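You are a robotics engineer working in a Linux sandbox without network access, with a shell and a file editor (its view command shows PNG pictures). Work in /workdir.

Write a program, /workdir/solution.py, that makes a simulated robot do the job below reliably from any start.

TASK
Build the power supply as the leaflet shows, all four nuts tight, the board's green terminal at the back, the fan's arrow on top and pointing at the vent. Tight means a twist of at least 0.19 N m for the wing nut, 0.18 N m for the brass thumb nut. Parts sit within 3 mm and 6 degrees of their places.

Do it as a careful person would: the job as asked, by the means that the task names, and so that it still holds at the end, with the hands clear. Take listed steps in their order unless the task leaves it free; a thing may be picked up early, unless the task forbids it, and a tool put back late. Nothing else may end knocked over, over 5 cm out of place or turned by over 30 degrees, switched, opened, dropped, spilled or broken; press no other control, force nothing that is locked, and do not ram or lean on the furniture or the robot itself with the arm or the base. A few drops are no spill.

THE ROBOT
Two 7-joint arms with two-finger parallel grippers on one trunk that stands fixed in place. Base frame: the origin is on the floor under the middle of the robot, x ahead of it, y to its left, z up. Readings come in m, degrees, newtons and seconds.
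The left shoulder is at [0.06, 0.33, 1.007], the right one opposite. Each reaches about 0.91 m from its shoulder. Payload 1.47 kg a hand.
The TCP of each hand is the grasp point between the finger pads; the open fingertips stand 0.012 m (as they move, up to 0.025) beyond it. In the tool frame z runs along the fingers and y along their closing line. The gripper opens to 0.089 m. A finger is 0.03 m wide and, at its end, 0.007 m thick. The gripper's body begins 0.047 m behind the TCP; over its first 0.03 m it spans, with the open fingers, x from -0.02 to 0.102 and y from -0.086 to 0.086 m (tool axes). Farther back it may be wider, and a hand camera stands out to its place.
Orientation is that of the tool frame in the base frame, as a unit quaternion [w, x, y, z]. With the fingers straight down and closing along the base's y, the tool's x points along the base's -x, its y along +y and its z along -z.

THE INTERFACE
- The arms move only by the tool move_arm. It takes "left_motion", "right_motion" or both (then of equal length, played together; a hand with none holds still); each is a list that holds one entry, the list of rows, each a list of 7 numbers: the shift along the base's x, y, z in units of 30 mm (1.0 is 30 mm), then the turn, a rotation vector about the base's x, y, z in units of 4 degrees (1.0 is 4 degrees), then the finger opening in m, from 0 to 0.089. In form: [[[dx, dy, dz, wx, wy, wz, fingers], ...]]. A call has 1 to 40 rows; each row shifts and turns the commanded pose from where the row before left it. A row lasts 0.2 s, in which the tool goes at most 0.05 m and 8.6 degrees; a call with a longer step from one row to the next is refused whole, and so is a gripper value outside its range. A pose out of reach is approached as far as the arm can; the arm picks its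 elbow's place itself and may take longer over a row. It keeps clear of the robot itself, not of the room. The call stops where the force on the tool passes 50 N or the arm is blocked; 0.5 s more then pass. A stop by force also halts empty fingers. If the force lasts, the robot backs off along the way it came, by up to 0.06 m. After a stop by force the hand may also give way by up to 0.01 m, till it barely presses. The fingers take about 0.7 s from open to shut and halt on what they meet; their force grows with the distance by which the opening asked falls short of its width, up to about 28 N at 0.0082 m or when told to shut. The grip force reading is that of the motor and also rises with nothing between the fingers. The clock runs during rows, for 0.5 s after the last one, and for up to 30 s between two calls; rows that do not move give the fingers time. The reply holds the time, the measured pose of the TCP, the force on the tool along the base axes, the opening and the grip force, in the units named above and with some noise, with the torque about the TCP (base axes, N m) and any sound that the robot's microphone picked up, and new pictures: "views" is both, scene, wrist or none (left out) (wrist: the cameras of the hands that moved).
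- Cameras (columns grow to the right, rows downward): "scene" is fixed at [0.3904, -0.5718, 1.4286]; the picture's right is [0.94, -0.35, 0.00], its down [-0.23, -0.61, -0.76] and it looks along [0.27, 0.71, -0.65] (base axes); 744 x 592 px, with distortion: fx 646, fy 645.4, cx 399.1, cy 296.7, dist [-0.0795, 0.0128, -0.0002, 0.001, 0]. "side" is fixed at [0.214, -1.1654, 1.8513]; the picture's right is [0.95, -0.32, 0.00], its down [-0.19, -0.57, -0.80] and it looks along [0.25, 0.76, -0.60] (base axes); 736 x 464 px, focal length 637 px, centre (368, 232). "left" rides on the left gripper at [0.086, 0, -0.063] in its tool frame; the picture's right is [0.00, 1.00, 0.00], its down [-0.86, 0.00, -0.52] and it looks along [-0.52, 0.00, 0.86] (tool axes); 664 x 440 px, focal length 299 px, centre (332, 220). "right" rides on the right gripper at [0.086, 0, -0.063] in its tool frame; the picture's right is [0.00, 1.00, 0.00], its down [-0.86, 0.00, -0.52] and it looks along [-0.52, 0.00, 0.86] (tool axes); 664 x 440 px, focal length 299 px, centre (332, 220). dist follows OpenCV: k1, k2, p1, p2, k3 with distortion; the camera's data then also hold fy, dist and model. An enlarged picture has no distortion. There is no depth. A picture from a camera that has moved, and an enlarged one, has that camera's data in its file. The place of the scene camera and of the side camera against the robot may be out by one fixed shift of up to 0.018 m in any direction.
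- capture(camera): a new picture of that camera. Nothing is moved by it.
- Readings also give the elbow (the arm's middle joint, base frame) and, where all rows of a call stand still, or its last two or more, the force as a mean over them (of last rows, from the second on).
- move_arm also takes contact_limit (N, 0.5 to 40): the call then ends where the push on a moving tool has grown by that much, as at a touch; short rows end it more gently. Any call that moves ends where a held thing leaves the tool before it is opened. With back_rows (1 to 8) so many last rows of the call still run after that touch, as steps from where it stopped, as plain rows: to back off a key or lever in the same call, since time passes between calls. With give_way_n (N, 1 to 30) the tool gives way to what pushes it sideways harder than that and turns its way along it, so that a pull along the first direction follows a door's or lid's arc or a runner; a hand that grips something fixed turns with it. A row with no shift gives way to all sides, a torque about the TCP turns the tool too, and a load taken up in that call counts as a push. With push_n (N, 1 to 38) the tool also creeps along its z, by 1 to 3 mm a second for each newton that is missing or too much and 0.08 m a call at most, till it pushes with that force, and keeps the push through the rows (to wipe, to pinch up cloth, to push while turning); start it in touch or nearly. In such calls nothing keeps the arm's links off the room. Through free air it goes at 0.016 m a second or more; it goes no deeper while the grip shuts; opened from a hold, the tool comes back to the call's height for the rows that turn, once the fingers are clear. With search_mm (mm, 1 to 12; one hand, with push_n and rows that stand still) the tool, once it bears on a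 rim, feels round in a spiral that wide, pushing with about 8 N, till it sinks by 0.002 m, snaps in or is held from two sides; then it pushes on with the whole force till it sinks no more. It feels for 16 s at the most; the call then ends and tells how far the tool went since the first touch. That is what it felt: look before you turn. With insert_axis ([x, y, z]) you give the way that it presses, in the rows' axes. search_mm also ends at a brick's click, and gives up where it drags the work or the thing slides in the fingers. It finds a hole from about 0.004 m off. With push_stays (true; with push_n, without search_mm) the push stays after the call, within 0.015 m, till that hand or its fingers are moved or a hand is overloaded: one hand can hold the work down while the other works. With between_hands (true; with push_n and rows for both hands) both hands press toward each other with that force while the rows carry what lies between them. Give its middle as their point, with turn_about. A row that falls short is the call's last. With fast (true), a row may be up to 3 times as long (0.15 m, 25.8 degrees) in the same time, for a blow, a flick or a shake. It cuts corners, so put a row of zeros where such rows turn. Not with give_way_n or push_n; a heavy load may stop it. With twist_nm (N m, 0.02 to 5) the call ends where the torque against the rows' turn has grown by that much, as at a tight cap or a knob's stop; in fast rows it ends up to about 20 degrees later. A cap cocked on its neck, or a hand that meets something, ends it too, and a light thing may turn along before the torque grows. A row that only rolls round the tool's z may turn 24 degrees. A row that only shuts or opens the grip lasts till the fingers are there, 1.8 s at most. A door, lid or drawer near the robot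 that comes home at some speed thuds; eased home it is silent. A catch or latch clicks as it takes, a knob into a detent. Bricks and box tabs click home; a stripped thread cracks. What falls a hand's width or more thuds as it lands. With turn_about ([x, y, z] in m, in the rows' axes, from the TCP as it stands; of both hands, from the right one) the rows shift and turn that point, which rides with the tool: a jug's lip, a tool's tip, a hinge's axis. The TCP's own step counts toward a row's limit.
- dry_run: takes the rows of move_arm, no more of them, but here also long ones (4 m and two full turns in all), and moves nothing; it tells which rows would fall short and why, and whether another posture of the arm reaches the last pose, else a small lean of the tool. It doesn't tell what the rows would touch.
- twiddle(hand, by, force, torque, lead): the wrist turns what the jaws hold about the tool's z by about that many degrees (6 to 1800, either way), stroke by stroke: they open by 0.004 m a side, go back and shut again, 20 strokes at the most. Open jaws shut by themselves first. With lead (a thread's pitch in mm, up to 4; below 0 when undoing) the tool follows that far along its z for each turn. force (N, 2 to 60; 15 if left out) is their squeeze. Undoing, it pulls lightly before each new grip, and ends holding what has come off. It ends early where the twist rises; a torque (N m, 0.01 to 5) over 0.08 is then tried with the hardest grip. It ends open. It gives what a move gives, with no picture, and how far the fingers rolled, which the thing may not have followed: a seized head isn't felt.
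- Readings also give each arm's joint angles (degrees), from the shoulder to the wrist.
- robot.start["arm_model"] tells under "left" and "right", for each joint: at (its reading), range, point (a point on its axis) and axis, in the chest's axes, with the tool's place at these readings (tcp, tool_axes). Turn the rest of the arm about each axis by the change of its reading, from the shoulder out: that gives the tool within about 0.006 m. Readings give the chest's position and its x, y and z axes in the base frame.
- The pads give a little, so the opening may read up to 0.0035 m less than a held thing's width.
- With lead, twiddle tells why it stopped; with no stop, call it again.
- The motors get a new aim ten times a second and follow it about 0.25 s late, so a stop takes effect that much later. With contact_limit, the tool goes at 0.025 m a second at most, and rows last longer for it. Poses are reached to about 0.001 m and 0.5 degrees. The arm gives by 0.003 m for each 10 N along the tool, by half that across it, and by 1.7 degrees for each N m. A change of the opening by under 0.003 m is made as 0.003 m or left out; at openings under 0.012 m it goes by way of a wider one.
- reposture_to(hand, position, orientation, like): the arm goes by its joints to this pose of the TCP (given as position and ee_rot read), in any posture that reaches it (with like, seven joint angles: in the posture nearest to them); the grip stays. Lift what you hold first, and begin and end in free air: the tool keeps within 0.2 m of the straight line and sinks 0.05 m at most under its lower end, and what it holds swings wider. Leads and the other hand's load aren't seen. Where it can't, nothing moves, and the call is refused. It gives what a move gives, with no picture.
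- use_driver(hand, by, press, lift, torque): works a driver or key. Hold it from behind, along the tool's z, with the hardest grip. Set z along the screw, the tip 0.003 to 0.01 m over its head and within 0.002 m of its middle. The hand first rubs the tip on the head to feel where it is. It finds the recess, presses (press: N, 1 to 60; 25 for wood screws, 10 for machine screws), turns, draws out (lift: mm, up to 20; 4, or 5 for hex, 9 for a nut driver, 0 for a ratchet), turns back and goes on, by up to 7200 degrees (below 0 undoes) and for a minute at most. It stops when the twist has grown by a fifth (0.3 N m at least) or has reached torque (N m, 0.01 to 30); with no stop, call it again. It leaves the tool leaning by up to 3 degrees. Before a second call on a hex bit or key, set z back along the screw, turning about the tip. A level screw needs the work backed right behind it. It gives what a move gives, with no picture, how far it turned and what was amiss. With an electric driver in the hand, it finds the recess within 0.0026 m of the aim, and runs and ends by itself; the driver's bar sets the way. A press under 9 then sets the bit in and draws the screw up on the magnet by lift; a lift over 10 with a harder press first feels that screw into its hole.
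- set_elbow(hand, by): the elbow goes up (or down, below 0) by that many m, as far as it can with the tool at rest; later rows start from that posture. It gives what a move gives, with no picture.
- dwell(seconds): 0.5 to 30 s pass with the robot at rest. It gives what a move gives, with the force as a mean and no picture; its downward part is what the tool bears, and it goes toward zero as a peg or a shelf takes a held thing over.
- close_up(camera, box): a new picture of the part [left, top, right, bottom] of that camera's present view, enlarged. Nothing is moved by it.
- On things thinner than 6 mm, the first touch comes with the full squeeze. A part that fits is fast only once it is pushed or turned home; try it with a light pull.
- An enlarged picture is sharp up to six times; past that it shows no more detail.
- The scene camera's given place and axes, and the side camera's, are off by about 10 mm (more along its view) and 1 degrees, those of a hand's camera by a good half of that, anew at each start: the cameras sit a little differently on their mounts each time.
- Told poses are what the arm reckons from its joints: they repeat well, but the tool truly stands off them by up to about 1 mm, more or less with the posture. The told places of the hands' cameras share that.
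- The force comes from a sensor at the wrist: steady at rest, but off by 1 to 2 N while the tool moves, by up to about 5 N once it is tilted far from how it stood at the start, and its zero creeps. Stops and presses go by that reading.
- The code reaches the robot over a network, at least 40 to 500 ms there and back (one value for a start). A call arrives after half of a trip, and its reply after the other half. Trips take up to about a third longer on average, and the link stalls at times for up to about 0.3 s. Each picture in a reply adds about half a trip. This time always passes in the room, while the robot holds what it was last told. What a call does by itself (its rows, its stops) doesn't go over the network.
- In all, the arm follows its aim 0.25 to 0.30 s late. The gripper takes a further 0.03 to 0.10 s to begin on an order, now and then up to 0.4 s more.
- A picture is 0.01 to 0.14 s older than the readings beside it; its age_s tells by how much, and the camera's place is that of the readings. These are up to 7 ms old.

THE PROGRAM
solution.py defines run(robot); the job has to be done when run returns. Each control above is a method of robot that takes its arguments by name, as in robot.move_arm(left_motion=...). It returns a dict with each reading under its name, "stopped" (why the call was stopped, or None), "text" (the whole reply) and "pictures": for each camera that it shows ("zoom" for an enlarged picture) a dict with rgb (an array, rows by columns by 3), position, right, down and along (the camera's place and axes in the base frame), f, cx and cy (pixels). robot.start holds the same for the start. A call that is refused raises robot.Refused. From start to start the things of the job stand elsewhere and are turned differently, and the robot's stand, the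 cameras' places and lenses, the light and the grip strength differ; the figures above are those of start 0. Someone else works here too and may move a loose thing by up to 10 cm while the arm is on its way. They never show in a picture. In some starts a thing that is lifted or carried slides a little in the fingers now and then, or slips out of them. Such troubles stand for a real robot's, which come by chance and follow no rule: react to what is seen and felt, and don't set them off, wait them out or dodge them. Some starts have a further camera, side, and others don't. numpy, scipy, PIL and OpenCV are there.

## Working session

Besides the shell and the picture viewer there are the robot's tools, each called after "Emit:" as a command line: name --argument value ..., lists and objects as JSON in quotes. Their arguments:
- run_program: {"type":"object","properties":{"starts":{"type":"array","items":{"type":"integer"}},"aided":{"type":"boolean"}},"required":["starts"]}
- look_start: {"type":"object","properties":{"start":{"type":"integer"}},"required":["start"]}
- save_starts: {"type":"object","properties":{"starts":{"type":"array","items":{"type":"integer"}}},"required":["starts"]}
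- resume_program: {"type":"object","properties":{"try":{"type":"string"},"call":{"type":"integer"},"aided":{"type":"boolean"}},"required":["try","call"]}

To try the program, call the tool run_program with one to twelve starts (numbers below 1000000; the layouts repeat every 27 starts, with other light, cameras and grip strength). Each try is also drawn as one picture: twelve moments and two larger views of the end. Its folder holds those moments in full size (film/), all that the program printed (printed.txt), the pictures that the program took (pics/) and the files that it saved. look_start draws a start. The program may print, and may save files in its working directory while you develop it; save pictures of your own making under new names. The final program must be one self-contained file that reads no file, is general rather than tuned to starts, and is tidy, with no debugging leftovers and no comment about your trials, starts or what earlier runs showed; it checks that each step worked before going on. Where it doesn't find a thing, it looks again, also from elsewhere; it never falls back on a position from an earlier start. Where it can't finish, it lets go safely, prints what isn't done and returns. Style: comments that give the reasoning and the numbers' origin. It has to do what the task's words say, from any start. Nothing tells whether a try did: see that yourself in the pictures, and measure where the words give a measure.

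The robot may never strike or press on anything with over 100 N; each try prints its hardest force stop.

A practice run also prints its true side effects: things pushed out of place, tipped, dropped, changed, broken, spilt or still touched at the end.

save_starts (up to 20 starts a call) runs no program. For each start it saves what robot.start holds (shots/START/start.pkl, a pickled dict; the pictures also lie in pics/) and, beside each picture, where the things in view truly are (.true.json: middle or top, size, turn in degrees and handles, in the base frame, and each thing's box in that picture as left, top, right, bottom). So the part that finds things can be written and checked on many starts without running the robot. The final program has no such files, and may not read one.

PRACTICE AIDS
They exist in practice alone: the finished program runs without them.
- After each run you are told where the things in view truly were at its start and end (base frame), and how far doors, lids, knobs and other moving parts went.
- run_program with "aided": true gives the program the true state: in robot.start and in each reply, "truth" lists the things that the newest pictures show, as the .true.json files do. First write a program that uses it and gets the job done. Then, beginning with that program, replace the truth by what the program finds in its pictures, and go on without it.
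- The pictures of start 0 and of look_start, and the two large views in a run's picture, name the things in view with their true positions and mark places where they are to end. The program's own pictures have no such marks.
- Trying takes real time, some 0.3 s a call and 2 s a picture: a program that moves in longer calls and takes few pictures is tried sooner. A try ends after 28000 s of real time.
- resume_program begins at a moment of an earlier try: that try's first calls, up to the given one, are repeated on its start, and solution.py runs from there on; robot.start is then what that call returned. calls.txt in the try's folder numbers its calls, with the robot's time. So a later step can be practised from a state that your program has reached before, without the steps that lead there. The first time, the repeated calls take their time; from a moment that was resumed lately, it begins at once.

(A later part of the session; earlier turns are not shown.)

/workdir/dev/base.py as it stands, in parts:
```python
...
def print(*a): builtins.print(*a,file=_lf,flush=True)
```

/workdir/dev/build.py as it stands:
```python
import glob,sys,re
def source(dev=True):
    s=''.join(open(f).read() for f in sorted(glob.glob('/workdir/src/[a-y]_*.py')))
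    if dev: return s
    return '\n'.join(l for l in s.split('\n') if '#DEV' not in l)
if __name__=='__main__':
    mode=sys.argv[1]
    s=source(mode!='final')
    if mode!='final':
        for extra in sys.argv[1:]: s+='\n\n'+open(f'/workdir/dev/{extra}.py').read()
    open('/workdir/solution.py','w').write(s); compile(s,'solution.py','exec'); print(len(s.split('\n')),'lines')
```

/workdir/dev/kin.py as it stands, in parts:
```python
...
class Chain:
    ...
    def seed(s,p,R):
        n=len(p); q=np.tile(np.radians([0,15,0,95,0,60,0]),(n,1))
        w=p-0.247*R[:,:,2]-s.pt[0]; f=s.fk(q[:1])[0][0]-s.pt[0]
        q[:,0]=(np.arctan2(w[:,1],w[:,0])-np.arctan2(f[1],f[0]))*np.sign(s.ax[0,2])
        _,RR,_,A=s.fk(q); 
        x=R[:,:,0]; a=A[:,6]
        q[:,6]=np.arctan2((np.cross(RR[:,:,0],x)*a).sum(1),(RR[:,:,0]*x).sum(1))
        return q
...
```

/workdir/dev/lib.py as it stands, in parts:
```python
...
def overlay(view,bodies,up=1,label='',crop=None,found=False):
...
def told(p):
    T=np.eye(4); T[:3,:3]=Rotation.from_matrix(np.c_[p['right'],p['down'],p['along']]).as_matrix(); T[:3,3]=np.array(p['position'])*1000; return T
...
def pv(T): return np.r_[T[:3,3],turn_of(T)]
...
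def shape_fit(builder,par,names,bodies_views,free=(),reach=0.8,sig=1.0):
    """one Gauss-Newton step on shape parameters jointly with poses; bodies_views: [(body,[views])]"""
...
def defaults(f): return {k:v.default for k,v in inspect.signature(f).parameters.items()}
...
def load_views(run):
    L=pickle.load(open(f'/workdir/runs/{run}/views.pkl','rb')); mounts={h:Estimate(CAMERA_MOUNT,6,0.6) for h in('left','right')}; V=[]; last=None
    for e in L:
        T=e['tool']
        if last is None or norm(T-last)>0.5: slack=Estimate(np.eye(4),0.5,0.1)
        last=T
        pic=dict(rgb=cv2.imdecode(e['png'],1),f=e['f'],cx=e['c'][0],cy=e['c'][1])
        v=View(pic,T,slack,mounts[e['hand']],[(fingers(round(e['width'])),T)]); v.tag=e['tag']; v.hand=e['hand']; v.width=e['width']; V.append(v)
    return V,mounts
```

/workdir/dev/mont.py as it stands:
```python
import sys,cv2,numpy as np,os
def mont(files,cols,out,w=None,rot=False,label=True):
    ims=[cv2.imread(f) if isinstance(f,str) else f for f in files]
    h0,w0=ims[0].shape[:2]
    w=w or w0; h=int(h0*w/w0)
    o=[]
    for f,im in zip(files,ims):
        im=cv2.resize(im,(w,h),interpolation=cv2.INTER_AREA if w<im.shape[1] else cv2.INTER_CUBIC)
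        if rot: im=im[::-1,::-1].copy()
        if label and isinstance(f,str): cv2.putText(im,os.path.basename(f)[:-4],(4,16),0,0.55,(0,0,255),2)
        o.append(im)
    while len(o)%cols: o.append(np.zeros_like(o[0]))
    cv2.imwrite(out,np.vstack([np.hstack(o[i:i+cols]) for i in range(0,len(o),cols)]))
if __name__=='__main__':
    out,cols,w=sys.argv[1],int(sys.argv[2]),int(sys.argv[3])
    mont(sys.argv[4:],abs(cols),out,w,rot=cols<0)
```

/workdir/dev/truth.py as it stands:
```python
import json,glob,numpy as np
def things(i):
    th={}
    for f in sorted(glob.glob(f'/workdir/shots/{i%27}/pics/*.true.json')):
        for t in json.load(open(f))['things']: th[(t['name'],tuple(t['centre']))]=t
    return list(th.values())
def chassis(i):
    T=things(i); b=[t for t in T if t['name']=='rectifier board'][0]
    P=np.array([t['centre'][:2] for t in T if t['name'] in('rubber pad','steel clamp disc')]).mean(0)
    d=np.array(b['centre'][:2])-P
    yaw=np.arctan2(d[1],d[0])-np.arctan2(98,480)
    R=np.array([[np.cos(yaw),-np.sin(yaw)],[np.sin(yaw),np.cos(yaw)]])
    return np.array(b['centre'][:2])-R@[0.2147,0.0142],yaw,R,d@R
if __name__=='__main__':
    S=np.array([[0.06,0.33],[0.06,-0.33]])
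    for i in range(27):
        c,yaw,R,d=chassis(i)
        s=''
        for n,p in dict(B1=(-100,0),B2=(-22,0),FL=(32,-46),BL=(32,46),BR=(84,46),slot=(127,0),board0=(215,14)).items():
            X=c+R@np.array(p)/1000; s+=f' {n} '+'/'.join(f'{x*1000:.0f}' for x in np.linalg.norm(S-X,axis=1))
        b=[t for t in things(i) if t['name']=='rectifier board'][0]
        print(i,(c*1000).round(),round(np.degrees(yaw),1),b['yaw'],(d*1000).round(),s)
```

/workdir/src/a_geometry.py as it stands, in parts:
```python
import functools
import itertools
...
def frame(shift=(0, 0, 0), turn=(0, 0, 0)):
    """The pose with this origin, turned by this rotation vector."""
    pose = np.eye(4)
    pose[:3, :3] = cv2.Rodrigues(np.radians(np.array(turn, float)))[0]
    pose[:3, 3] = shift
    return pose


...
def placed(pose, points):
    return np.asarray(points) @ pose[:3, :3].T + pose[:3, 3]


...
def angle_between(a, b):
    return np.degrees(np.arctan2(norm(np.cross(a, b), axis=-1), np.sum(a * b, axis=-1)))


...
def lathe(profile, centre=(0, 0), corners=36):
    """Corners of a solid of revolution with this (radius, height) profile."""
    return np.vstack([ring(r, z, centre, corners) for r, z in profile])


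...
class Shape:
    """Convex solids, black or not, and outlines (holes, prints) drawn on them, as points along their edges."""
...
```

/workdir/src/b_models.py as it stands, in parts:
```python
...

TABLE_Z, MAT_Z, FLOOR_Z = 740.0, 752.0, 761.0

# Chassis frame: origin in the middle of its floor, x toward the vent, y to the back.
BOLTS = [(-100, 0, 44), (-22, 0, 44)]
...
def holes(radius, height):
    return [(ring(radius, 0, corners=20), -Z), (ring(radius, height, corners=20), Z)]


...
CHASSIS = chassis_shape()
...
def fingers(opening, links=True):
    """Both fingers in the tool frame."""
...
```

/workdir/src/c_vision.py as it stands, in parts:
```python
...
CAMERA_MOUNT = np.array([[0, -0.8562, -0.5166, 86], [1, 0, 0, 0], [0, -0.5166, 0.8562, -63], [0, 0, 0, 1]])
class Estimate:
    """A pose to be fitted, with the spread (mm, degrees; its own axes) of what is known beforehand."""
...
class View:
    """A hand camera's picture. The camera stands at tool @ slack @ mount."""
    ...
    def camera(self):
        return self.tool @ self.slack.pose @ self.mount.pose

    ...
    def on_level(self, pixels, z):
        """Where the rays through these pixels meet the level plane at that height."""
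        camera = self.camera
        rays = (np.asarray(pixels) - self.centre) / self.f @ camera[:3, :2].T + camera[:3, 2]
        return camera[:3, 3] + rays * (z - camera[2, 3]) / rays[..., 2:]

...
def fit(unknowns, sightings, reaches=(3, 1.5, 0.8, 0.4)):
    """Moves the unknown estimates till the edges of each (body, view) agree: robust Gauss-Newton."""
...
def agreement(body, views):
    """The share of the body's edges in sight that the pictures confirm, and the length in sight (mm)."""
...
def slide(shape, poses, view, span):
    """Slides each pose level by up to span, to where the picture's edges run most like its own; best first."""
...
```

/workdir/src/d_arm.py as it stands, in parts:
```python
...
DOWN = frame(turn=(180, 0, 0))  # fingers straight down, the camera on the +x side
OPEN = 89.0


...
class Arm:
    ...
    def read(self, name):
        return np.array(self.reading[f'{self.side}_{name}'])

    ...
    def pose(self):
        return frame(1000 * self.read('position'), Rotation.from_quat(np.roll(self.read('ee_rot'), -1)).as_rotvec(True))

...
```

```bash
cd /workdir; grep -h "^touch [0-9]" runs/012_start84/log.txt runs/012_start94/log.txt; grep -h -i "none\|False" runs/012_*/log.txt; grep -h survey runs/012_*/log.txt | cut -c1-90; ls -l --time-style=full-iso runs/012_*/views.pkl | cut -c24-
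```

```text
touch 20 20.0 2.41 [ 0.07 -0.28  0.17]
touch 20 20.0 1.31 [ 0.14 -0.25  0.3 ]
touch 20 20.0 1.41 [ 0.06 -0.18  0.24]
touch 20 20.0 0.51 [-0.12 -0.2   0.67]
touch 20 20.0 0.21 [-0.35 -0.23  2.08]
touch 20 20.0 0.21 [-0.24 -0.21  2.78]
touch 20 20.0 0.01 [-1.37 -0.4   4.89]
touch 20 20.0 0.01 [-1.32 -0.42  4.83]
touch 60 59.6 2.88 [-0.18  0.11  0.07]
touch 60 59.6 1.78 [-0.08  0.04  0.12]
touch 60 59.6 0.48 [-0.06 -0.01  0.16]
touch 60 59.6 -0.02 [-0.26 -0.06  1.09]
touch 60 59.9 0.05 [ 0.23 -0.04  1.24]
touch 60 59.9 0.05 [-0.56 -0.42  2.49]
touch 60 59.9 -0.25 [-1.61 -0.07  4.53]
touch 60 59.9 -0.65 [-1.67 -0.09  4.99]
touch 20 19.900000000000002 2.01 [-0.02 -0.08  0.17]
touch 20 19.900000000000002 2.11 [-0.01 -0.09  0.22]
touch 20 19.900000000000002 1.11 [ 0.11 -0.06  0.13]
touch 20 19.900000000000002 0.41 [ 0.1  -0.05  0.8 ]
touch 20 19.900000000000002 0.21 [-0.33 -0.18  2.03]
touch 20 19.900000000000002 0.21 [ 0.   -0.06  2.3 ]
touch 20 19.900000000000002 0.01 [-1.08 -0.41  4.1 ]
touch 20 19.900000000000002 -0.09 [-1.96 -0.7   5.89]
touch 60 59.6 1.58 [-0.11 -0.12  0.13]
touch 60 59.6 1.78 [-0.17 -0.11  0.19]
touch 60 59.6 0.98 [-0.19 -0.14  0.19]
touch 60 59.9 0.55 [-0.27 -0.23  1.13]
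touch 60 59.9 0.25 [-0.61 -0.55  2.34]
touch 60 59.9 0.15 [-0.64 -0.61  2.8 ]
touch 60 59.9 -0.05 [-1.4  -0.78  4.07]
touch 60 59.9 -0.05 [-1.31 -0.74  4.03]
survey right True 5.8 [ 406. -248.  985.] [ 18. -47.   3. 165. -35.  32.  57.] [ 19. -47. 
survey right True 7.8 [ 397. -470. 1001.] [-25. -44.  -0. 159.  11.  36. -21.] [-25. -44. 
survey left True 6.5 [451. -32. 985.] [ 45.  -5.   2. 131. -48.  29.  73.] [ 48.  -5.  -1.
survey left True 7.3 [ 532.  176. 1001.] [ 18. -14.   0. 138.  -7.  27.  12.] [ 19. -14.  
survey right True 5.3 [ 452. -115.  985.] [ 35. -19.   4. 144. -48.  39.  84.] [ 39. -19. 
survey right True 4.9 [ 440. -338. 1001.] [  1. -40.   0. 157. -11.  34.  21.] [  1. -40. 
survey left True 4.5 [499. 100. 985.] [ 24. -14.   3. 144. -35.  15.  46.] [ 25. -14.   2.
survey left True 4.9 [ 582.  307. 1001.] [  2.  -9.  -1. 132.  12.  27. -20.] [  1.  -9.  
survey right True 5.0 [525.  -0. 985.] [ 43.   2.  -2. 122. -48.  33.  77.] [ 43.   3.  -2
survey right True 4.6 [ 524. -220.  985.] [ 11. -18.   2. 148. -32.  13.  42.] [ 10. -18. 
survey left True 4.5 [525. 220. 985.] [ 10. -18.   3. 148. -31.  14.  40.] [ 10. -18.   2.
survey left True 5.7 [525. 440. 985.] [-10. -18.  -3. 148.  32.  14. -42.] [-10. -18.  -2.
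survey right True 4.4 [471. 136. 985.] [ 57.  12.  -4. 112. -44.  33.  72.] [ 56.  11.  -3
survey right True 4.3 [526. -76. 985.] [ 27.  -7.   1. 138. -34.  14.  44.] [ 27.  -7.   1
survey left True 4.6 [ 450.  358. 1001.] [ -3. -37.   1. 155. -11.  33.  20.] [ -2. -37.  
survey left True 5.1 [359. 562. 985.] [-42. -41.  -1. 162.  37.  28. -57.] [-41. -41.  -2.
survey right True 4.7 [456. -34. 985.] [ 42. -12.   1. 138. -49.  31.  77.] [ 43. -12.  -0
survey right True 3.3 [ 470. -253.  985.] [  9. -32.   2. 160. -13.  13.  18.] [  9. -32. 
survey left True 4.5 [442. 186. 985.] [ 21. -32.   3. 157. -40.  25.  60.] [ 23. -33.   2.
survey left True 3.7 [ 464.  408. 1001.] [-12. -32.  -0. 152.   8.  30. -14.] [-12. -32.  
survey right True 3.5 [553. 114. 985.] [ 49.  18.  -4. 105. -39.  28.  60.] [ 48.  18.  -4
survey right True 3.3 [ 645.  -90. 1001.] [ 23.  11.   0. 109.  -8.  30.  14.] [ 24.  11. 
survey left True 4.1 [497. 326. 985.] [ -3. -27.   4. 155. -31.  16.  43.] [ -2. -27.   2.
survey left True 3.8 [440. 539. 985.] [-25. -28.  -3. 156.  28.  15. -39.] [-26. -28.  -2.
t 15400615 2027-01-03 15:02:24.198722053 +0000 runs/012_start101/views.pkl
t 13150899 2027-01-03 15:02:13.362722539 +0000 runs/012_start107/views.pkl
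t 13621199 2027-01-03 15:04:13.582717140 +0000 runs/012_start84/views.pkl
t 13900536 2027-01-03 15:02:11.962722602 +0000 runs/012_start88/views.pkl
t 13015541 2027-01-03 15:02:05.874722875 +0000 runs/012_start91/views.pkl
t 13183235 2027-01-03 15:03:21.258719490 +0000 runs/012_start94/views.pkl
```

```bash
cd /workdir; sed -i 's/^import functools/import copy\nimport functools/' src/a_geometry.py
cat >> src/c_vision.py <<'E'


def calibrate(views, chassis=None):
    """Fits a camera's mount to the open fingers, which ride with it, and to the chassis, which stays."""
    mount, own = views[0].mount, [copy.copy(view) for view in views]
    hand = Estimate(np.eye(4), 0, 0, fingers(OPEN, links=False))
    for view in own:
        view.tool, view.slack, view.screens = np.eye(4), Estimate(np.eye(4), 0, 0), []
    sightings = [(hand, view) for view in own]
    if chassis is None:
        # The mount can be further off than an edge can be followed, so start from all round.
        trials = []
        for shift in itertools.product((-8, 0, 8), (-8, 0, 8), (-15, -5, 5, 15)):
            mount.pose = CAMERA_MOUNT @ frame(shift)
            fit([mount], sightings, (5, 2.5, 1))
            trials.append((agreement(hand, own)[0], mount.pose))
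        mount.pose = max(trials, key=lambda trial: trial[0])[1]
    else:
        sightings += [(chassis, view) for view in views]
        fit([mount, chassis, *{view.slack: 0 for view in views}], sightings, (4, 2, 1, 0.5))
    return agreement(hand, own)[0]
E
python - <<'E'
s=open('/workdir/src/d_arm.py').read().replace("OPEN = 89.0\n",""); open('/workdir/src/d_arm.py','w').write(s)
s=open('/workdir/src/b_models.py').read().replace("TABLE_Z, MAT_Z, FLOOR_Z = 740.0, 752.0, 761.0\n","TABLE_Z, MAT_Z, FLOOR_Z = 740.0, 752.0, 761.0\nOPEN = 89\n"); open('/workdir/src/b_models.py','w').write(s)
s=open('/workdir/dev/lib.py').read().replace("v.width=e['width']; V.append(v)\n    return V,mounts","v.width=e['width']; V.append(v)\n        v.tiles=[View(dict(rgb=cv2.imdecode(t['png'],1),f=t['f'],cx=t['c'][0],cy=t['c'][1]),T,slack,mounts[e['hand']],v.screens) for t in e.get('tiles',[])]\n    return V,mounts"); open('/workdir/dev/lib.py','w').write(s)
E
cat > dev/tcal.py <<'E'
import sys; sys.path.insert(0,'/workdir/dev')
from lib import *
import truth
for run in sys.argv[1:]:
    i=int(run.split('start')[1]); V,m=load_views(run); c,yaw,_,_=truth.chassis(i); t0=time.process_time(); out=f'{i}'
    res=[]
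    for x in(620,740):
      for y in range(-240,361,120):
        res+=slide(CHASSIS,[frame((x,y,FLOOR_Z),(0,0,a)) for a in range(-114,-65,4)],V[0],85)[:1]
    res.sort(key=lambda r:-r[0])
    ch=Estimate(res[0][1],(30,30,1),(.02,.02,10),CHASSIS)
    for h in('right','left'):
        vs=[v for v in V if v.hand==h and v.tag in('first','cal','survey') and v.f<300]
        cal=[v for v in vs if v.tag=='cal']
        a=calibrate(cal); p0=pv(inv(CAMERA_MOUNT)@m[h].pose)
        if h=='right': fit([ch],[(ch,V[0])],(12,6,3))
        b=calibrate([v for v in V if v.hand=='right' and v.tag=='first']+cal if h=='right' else cal,ch); p1=pv(inv(CAMERA_MOUNT)@m[h].pose)
        b=calibrate(vs,ch)
        print(i,h,f'{a:.2f} {b:.2f} {agreement(ch,vs)[0]:.2f}',p0,p1,pv(inv(CAMERA_MOUNT)@m[h].pose),pv(ch.pose)[[0,1,2,5]]-np.r_[c*1000,761,np.degrees(yaw)])
        if h=='right': ch=Estimate(ch.pose,.4,(.02,.02,.1),CHASSIS)
    pickle.dump(({h:m[h].pose for h in m},ch.pose,[v.slack.pose for v in V]),open(f'/workdir/runs/{run}/cal.pkl','wb'))
    print('   time',round(time.process_time()-t0,1))
E
python dev/tcal.py 011_start0 011_start1 012_start84 012_start88 > /tmp/o1 & python dev/tcal.py 012_start91 012_start94 012_start101 012_start107 > /tmp/o2; wait; cat /tmp/o1 /tmp/o2
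```

```text
0 right 0.72 0.78 0.78 [-1.4   3.06 -5.69  0.04  0.45  0.04] [-1.49  2.86 -5.57 -0.07  0.47 -0.01] [-1.84  2.85 -5.56 -0.08  0.61 -0.05] [-0.64 -0.45 -0.08 -0.29]
0 left 0.89 0.90 0.83 [-9.8   0.85 -0.04  0.12  0.   -0.25] [-9.38  1.   -0.18  0.23 -0.16 -0.16] [-9.75  0.88 -0.07  0.13  0.01 -0.23] [-0.76  0.26 -0.42 -0.17]
   time 3.4
1 right 0.81 0.81 0.84 [-0.34  2.53 -2.03 -0.04  0.02 -0.03] [-0.29  2.27 -1.92 -0.2  -0.03 -0.08] [-0.41  2.24 -1.89 -0.22  0.03 -0.09] [-0.32  0.67 -0.68 -0.16]
1 left 0.87 0.96 0.86 [ 1.39 -0.3  13.16  0.29 -0.18  0.08] [-0.27 -0.91 13.46 -0.12  0.57 -0.17] [-0.33 -0.96 13.46 -0.17  0.57 -0.2 ] [-0.26  0.23 -0.26 -0.19]
   time 2.3
84 right 0.95 0.94 0.87 [-6.96  0.67  6.65 -0.08 -0.15  0.15] [-7.07  0.37  6.85 -0.28 -0.09  0.15] [-7.06  0.43  6.83 -0.25 -0.11  0.14] [-0.28  0.71 -0.52 -0.01]
84 left 0.85 0.86 0.88 [-1.97 -3.36 -6.8   0.24  0.25 -0.04] [-2.   -3.13 -6.93  0.35  0.24 -0.08] [-2.36 -3.22 -6.9   0.29  0.4  -0.1 ] [-0.33 -0.04 -0.59 -0.05]
   time 2.0
88 right 0.68 0.80 0.80 [-2.87 -3.89 -1.7   0.2   0.29  0.63] [-3.23 -3.59 -1.86  0.37  0.45  0.58] [-3.22 -3.66 -1.8   0.33  0.44  0.58] [ 0.23  0.19 -0.25 -0.25]
88 left 0.78 0.80 0.83 [ -0.88  -1.38 -12.71  -0.29  -0.3    0.  ] [ -0.48  -1.49 -12.67  -0.34  -0.46   0.05] [ -0.75  -1.7  -12.59  -0.46  -0.37  -0.01] [-0.01  0.16 -0.22 -0.17]
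   time 2.1
91 right 0.82 0.90 0.84 [ 0.16 -5.63  5.92  0.38 -0.31 -0.51] [-0.07 -5.49  5.84  0.48 -0.18 -0.54] [-0.34 -5.43  5.81  0.51 -0.08 -0.62] [-0.19  1.36  0.15 -0.23]
91 left 0.83 0.81 0.82 [-7.72  7.1   2.86  0.03  0.12  0.5 ] [-7.59  7.11  2.84  0.    0.05  0.48] [-7.7   7.01  2.88 -0.04  0.11  0.49] [-0.36  0.43  0.05 -0.27]
   time 3.7
94 right 0.70 0.77 0.78 [ 2.75  2.93 -2.22  0.01  0.11 -0.49] [ 2.29  3.17 -2.42  0.15  0.29 -0.59] [ 2.32  3.1  -2.35  0.13  0.28 -0.58] [-0.43 -0.28 -0.51 -0.18]
94 left 0.69 0.70 0.84 [  1.4    0.78 -11.69  -0.36  -0.26  -0.49] [  1.23   0.91 -11.71  -0.25  -0.18  -0.49] [  1.13   0.59 -11.59  -0.44  -0.17  -0.53] [-0.12 -0.02 -0.07 -0.27]
   time 3.2
101 right 0.81 0.83 0.79 [ 2.86 -0.26  3.57 -0.57  0.14 -0.31] [ 2.65 -1.01  3.98 -1.06  0.19 -0.41] [ 2.62 -1.01  3.98 -1.05  0.2  -0.41] [-0.94  0.63 -0.62 -0.08]
101 left 0.73 0.81 0.84 [-1.86 -0.85 -2.6  -0.11 -0.45 -0.48] [-1.35 -0.77 -2.7  -0.08 -0.7  -0.48] [-1.57 -0.9  -2.63 -0.15 -0.59 -0.48] [-0.64  0.71 -0.66 -0.2 ]
   time 3.2
107 right 0.91 0.92 0.83 [-2.93  0.47  3.6   0.44  0.43  0.19] [-2.95  0.47  3.61  0.44  0.43  0.15] [-2.97  0.42  3.63  0.41  0.44  0.16] [-0.04  0.6  -0.45 -0.08]
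107 left 0.86 0.83 0.84 [ 1.91 -2.83 -5.42  0.14  0.35 -0.02] [ 1.4  -2.41 -5.76  0.38  0.53 -0.1 ] [ 1.41 -2.79 -5.61  0.14  0.53 -0.09] [ 0.47  0.72  0.12 -0.16]
   time 2.8
```

```bash
cd /workdir; sed -i 's/itertools.product((-8, 0, 8), (-8, 0, 8), (-15, -5, 5, 15))/itertools.product((-12, -4, 4, 12), (-12, -4, 4, 12), (-20, -10, 0, 10, 20))/' src/c_vision.py
cat >> dev/lib.py <<'E'
def load_run(run):
    V,m=load_views(run); M,C,S=pickle.load(open(f'/workdir/runs/{run}/cal.pkl','rb'))
    for h in m: m[h].pose=M[h]
    for v,s in zip(V,S): v.slack.pose=s
    return V,m,C
RUNS=[r.split('/')[-2] for r in sorted(glob.glob('/workdir/runs/*/cal.pkl'))]
E
cat > /tmp/v.py <<'E'
import sys; sys.path.insert(0,'/workdir/dev')
from lib import *
ims=[]
for r in RUNS[2:]:
    V,m,C=load_run(r); S=[v for v in V if v.tag=='survey']
    ims+=[overlay(v,[],label=r[4:]) for v in (S[3],S[0],S[1])]
mont(ims,3,'/tmp/m.png',500)
E
python /tmp/v.py
```

```text
(no output)
```

View /tmp/m.png

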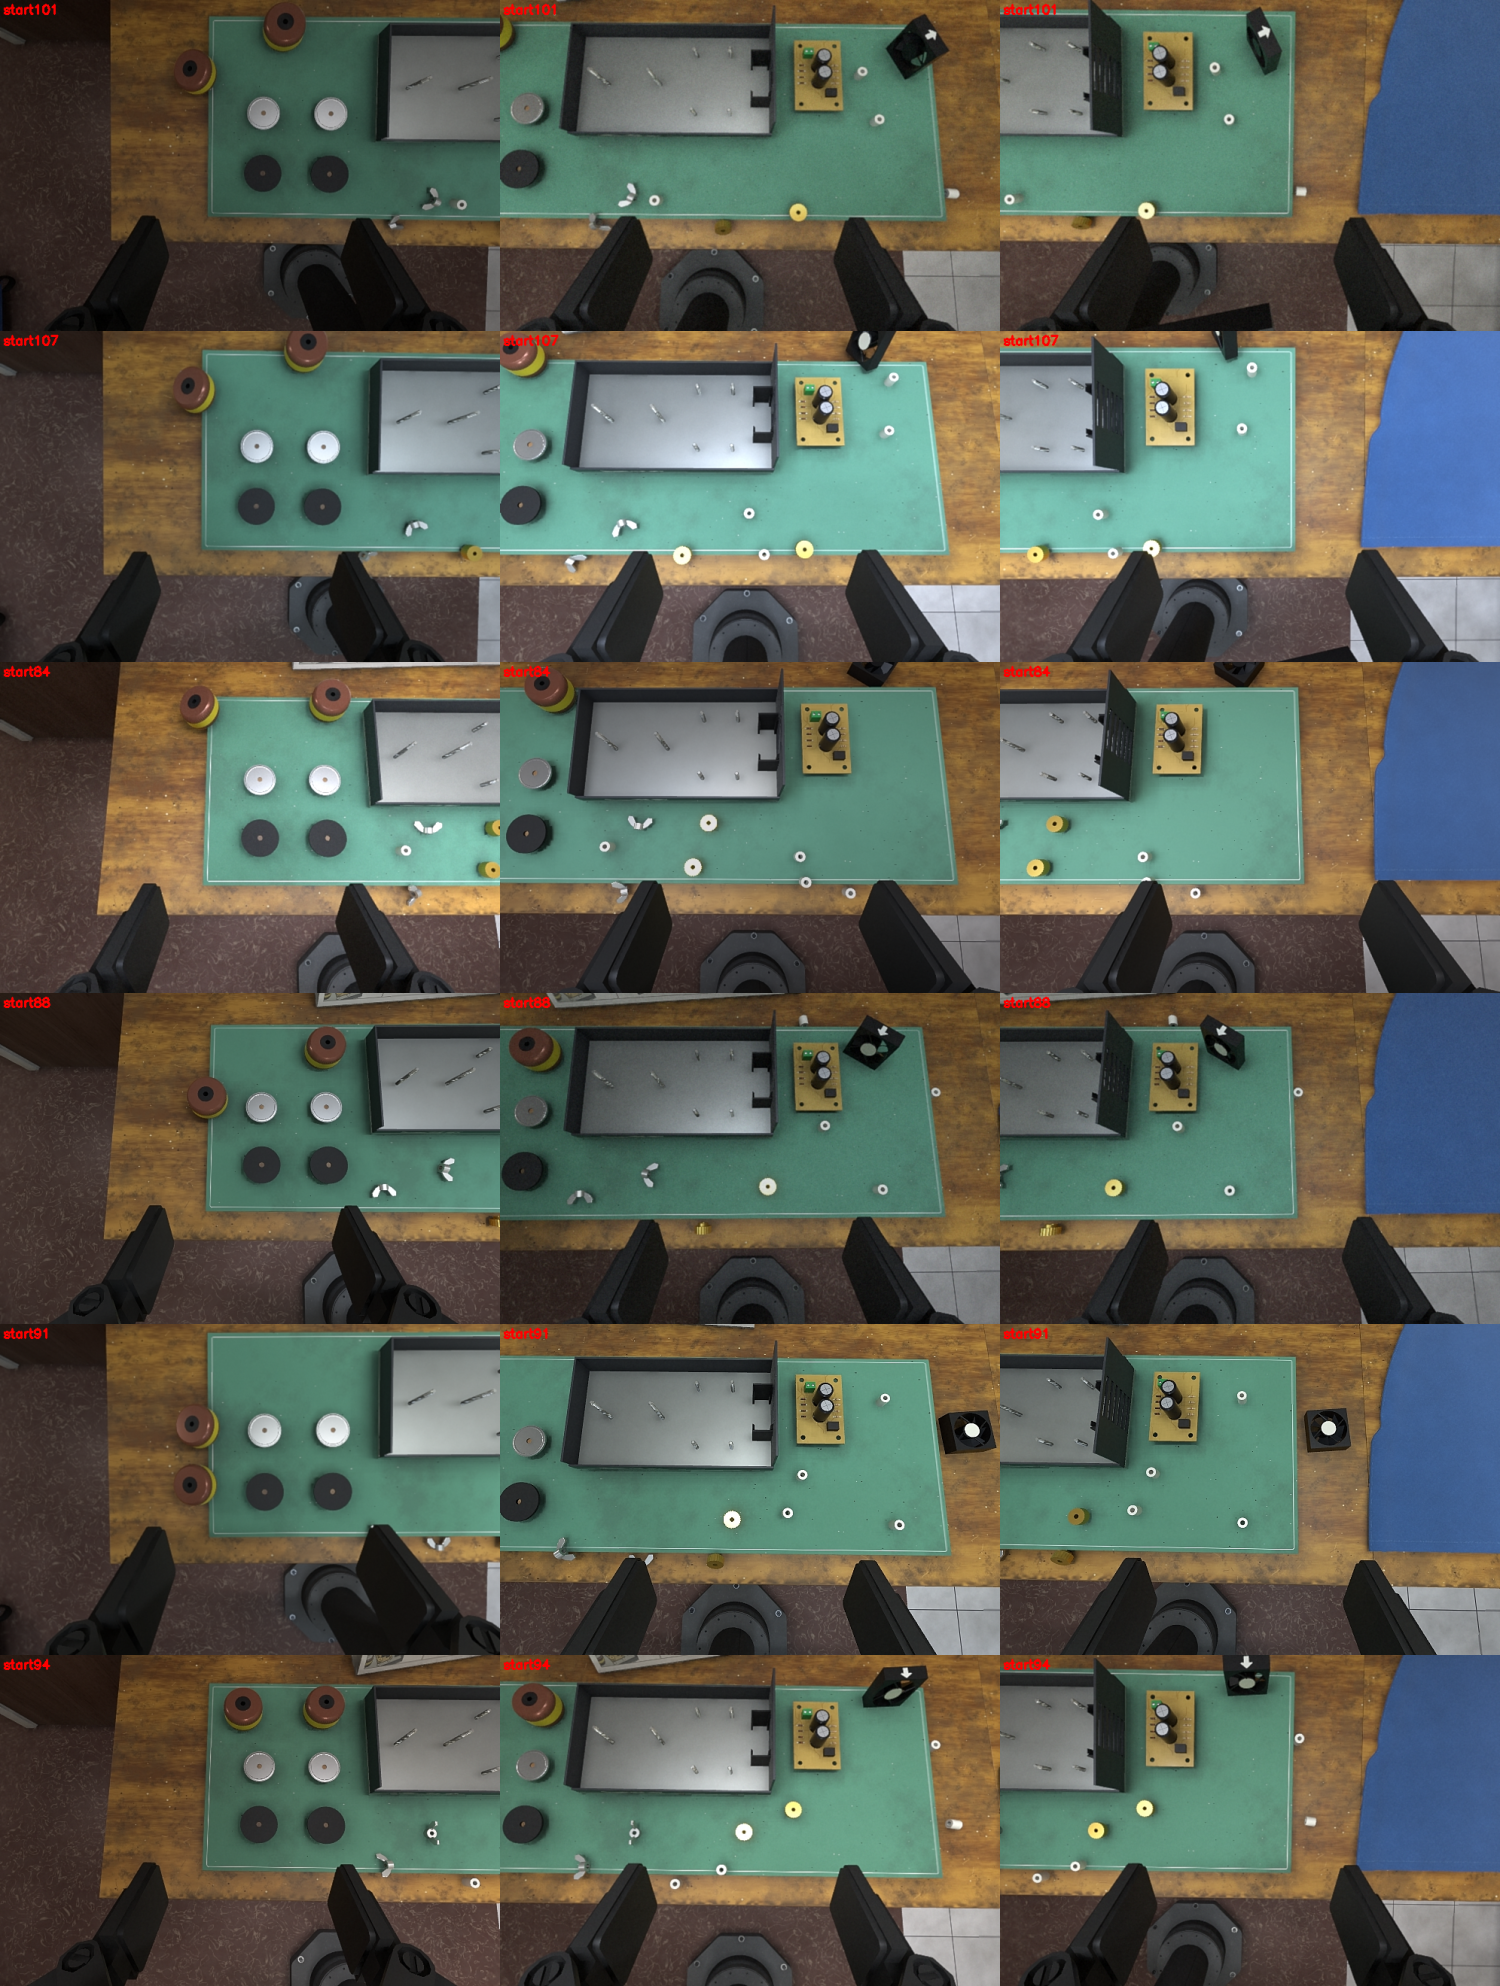

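```bash
cd /workdir; cat > /tmp/v.py <<'E'
import sys; sys.path.insert(0,'/workdir/dev')
from lib import *
import truth
ims=[]
for i in range(27):
    s=pickle.load(open(f'shots/{i}/start.pkl','rb')); p=s['pictures']['scene']; c,yaw,R,_=truth.chassis(i)
    xs,ys=np.meshgrid(np.arange(-640,640,4.),np.arange(620,-280,-4.))
    W=np.dstack([np.dstack([xs,ys])@R.T+c*1000,np.full(xs.shape,742.)])
    L=placed(inv(told(p)),W.reshape(-1,3)); K=np.array([[p['f'],0,p['cx']],[0,p.get('fy',p['f']),p['cy']],[0,0,1]])
    px=cv2.projectPoints(L,np.zeros(3),np.zeros(3),K,np.array(p.get('dist',[0]*5),float))[0].reshape(*xs.shape,2).astype(np.float32)
    im=cv2.remap(p['rgb'][...,::-1],px,None,cv2.INTER_LINEAR)
    for y in(110,150,200): cv2.line(im,(0,(620-y)//4),(320,(620-y)//4),(0,0,255),1)
    cv2.putText(im,str(i),(4,18),0,.6,(0,0,255),2); ims.append(im)
mont(ims,6,'/tmp/m.png',320)
E
python /tmp/v.py
```

```text
(no output)
```

View /tmp/m.png

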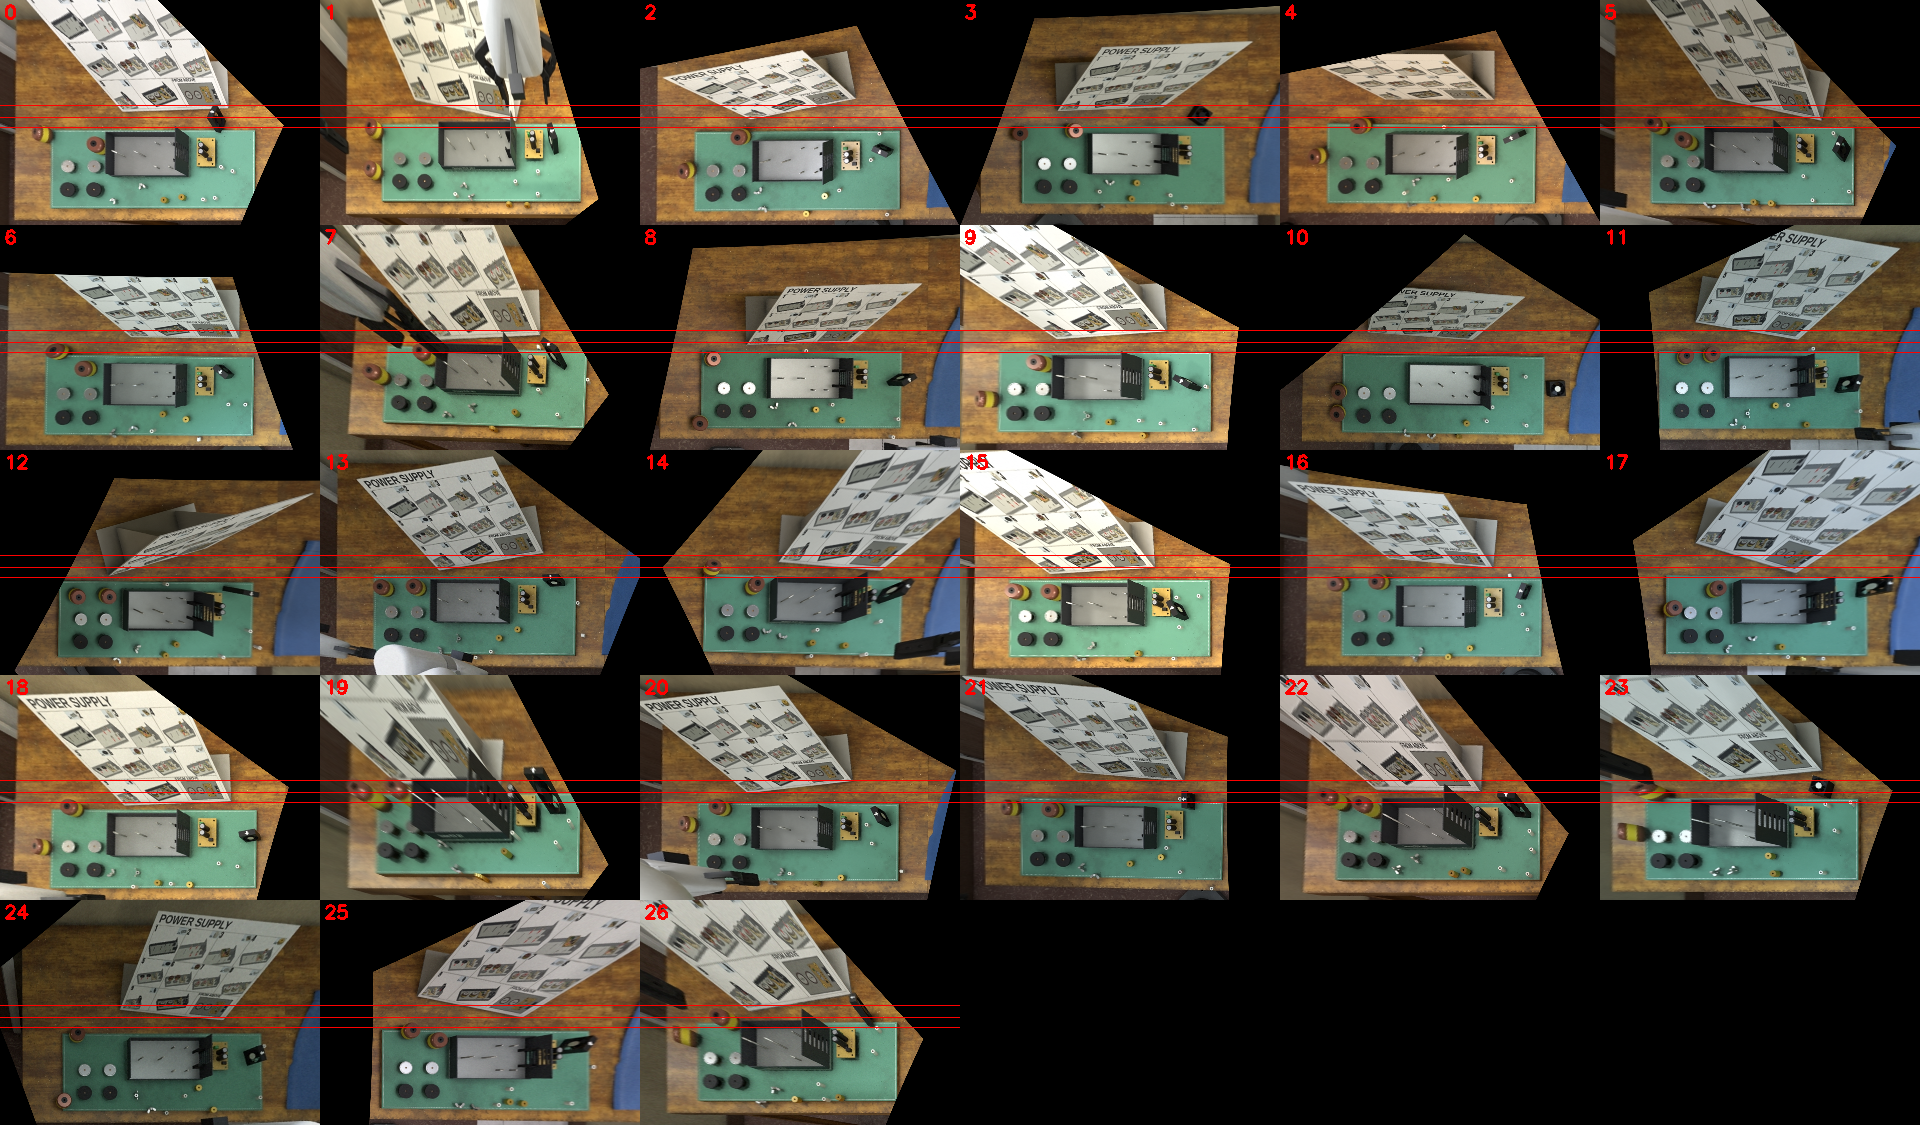

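```bash
cd /workdir; cat > /tmp/v.py <<'E'
import sys; sys.path.insert(0,'/workdir/dev')
from lib import *
import truth
from scipy.optimize import least_squares
ims=[]
for i in range(27):
  s=pickle.load(open(f'shots/{i}/start.pkl','rb')); c,yaw,R,_=truth.chassis(i); CH=frame((*(c*1000),0),(0,0,np.degrees(yaw)))
  for cam in('scene','side'):
    if cam not in s['pictures']: continue
    p=s['pictures'][cam]; K=np.array([[p['f'],0,p['cx']],[0,p.get('fy',p['f']),p['cy']],[0,0,1]]); D=np.array(p.get('dist',[0]*5),float)
    T=inv(told(p))@CH
    pr=lambda P: cv2.projectPoints(placed(T,np.array(P,float)),np.zeros(3),np.zeros(3),K,D)[0][:,0]
    im=cv2.GaussianBlur(p['rgb'],(0,0),.8).astype(float); seed=pr([(20,290,900)])[0].astype(int)
    if not(10<seed[0]<im.shape[1]-10 and 10<seed[1]<im.shape[0]-10): continue
    w=np.percentile(im[seed[1]-10:seed[1]+10,seed[0]-10:seed[0]+10].reshape(-1,3),85,axis=0)
    m=((abs(im/w-1).max(2)<.22)).astype(np.uint8); m=cv2.morphologyEx(m,cv2.MORPH_CLOSE,np.ones((3,3)))
    cs=[k for k in cv2.findContours(m,cv2.RETR_EXTERNAL,cv2.CHAIN_APPROX_NONE)[0] if cv2.pointPolygonTest(k,tuple(map(float,seed)),False)>0]
    if not cs: continue
    h=cv2.convexHull(cs[0]); q=cv2.approxPolyDP(h,5,True)[:,0].astype(float)
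    if len(q)!=4 or q.min()<3 or (q>np.array(im.shape[1::-1])-4).any(): continue
    def corners(x): return placed(frame((x[0],x[1],741),(0,0,x[2]))@frame(turn=(-x[3],0,0)),[(-x[4]/2,0,0),(x[4]/2,0,0),(x[4]/2,0,x[5]),(-x[4]/2,0,x[5])])
    r=min((least_squares(lambda x:(pr(corners(x))-np.roll(q[::d],k,0)).ravel(),[0,200,0,20,420,297]) for k in range(4) for d in(1,-1)),key=lambda r:r.cost+1e4*(min(r.x[4:])<0)+1e4*(abs(r.x[2])>45))
    print(i,cam,r.x.round(),round(r.cost))
E
python /tmp/v.py
```

```text
0 side [ 72. 192.   3.  30. 410. 293.] 0
1 side [-49. 182. -12.  30. 417. 297.] 0
2 scene [  9. 187.  11.  31. 424. 299.] 1
3 scene [-39. 188.   2.  31. 422. 296.] 0
4 side [ 28. 225.   0.  30. 432. 305.] 1
7 side [ 21. 202.   3.  30. 419. 302.] 1
8 scene [ -0. 153.   1.  29. 414. 295.] 2
8 side [-17. 148.   0.  29. 424. 292.] 3
11 side [-48. 212. -10.  30. 425. 296.] 3
12 scene [  2. 181.  16.  29. 409. 283.] 4
12 side [ -3. 192.  16.  30. 416. 299.] 1
13 scene [ 42. 178.  10.  30. 417. 299.] 1
13 side [ 82. 173.  10.  30. 429. 297.] 1
14 scene [121. 161.  -5.  30. 407. 296.] 0
15 side [-67. 173.   3.  30. 436. 282.] 16
16 scene [ -6. 176.  -5.  30. 420. 293.] 8
16 side [-14. 192.  -6.  30. 416. 297.] 0
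17 side [-51. 191. -16.  30. 412. 301.] 1
18 side [ 91. 127.   2.  30. 417. 297.] 0
19 side [-120.  200.   -3.   30.  428.  302.] 1
20 scene [ -2. 176.   7.  30. 416. 299.] 0
20 side [  4. 176.   7.  30. 417. 300.] 0
21 side [ 43. 199.  -3.  28. 409. 296.] 0
22 side [-60. 193.  -1.  29. 417. 294.] 2
23 side [ 69. 215.   6.  30. 421. 300.] 0
24 scene [ 45. 166.  -6.  30. 409. 295.] 0
25 side [-90. 233. -12.  30. 451. 293.] 27
26 side [-31. 221.   8.  30. 423. 300.] 1
```

```bash
cd /workdir; cat > /tmp/v.py <<'E'
import sys; sys.path.insert(0,'/workdir/dev')
from lib import *
import truth
def thumb(R=11.8,r=7.2,h0=4.,h=14.,rh=3.2): return Shape([lathe([(r,0),(r,h0+.5)],corners=24),lathe([(R,h0),(R,h)])],outlines=holes(rh,h),step=1)
par=defaults(thumb); BV=[]; ims=[]
for run in RUNS:
    V,m,C=load_run(run)
    for v in V:
        if v.tag!='brass thumb nut': continue
        p=v.on_level(v.size/2,751); S=thumb()
        poses=[frame(p,(0,0,a))@frame(turn=(0,t,0))@frame(-S.middle) for t in(50,90) for a in range(0,360,15)]
        best=None
        for s,P in slide(S,poses,v,10)[:4]:
            b=Estimate(P,3,15,S); fit([b],[(b,v)]); a=agreement(b,[v])[0]
            if best is None or a>best[0]: best=(a,b)
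        b=best[1]; i=int(run.split('start')[1]); c=min((np.array(t['centre'])*1000 for t in truth.things(i)),key=lambda c:norm(c-p))
        print(run,round(best[0],2),placed(b.pose,S.middle)-c,angle_between(Z,b.pose[:3,2]).round())
        P=b.pose.copy(); ray=placed(P,S.middle)-v.camera[:3,3]; P[:3,3]-=ray/ray[2]*(placed(P,S.points)[:,2].min()-740)
        BV.append((Estimate(P,.5,10,S),[v]))
for k in range(5): out=shape_fit(thumb,par,list(par),BV,reach=.8 if k<3 else .5)
print(out); print([round(agreement(b,v)[0],2) for b,v in BV],[round(placed(b.pose,b.shape.points)[:,2].min(),1) for b,v in BV])
mont([overlay(v[0],[b],2,crop=1.5) for b,v in BV],5,'/tmp/m.png',360)
E
python /tmp/v.py
```

```text
011_start1 0.69 [0.39 0.67 0.64] 90.0
011_start1 0.52 [-1.23  1.08  2.08] 86.0
012_start101 0.75 [1.38 0.7  1.45] 50.0
012_start88 0.41 [ 8.21  2.54 -2.3 ] 43.0
012_start91 0.62 [ 0.13 -0.38  1.38] 51.0
R=11.93 r=7.53 h0=3.97 h=14.05 rh=3.33
[np.float64(0.73), np.float64(0.52), np.float64(0.78), np.float64(0.4), np.float64(0.66)] [np.float64(739.8), np.float64(740.1), np.float64(739.9), np.float64(739.7), np.float64(739.9)]
```

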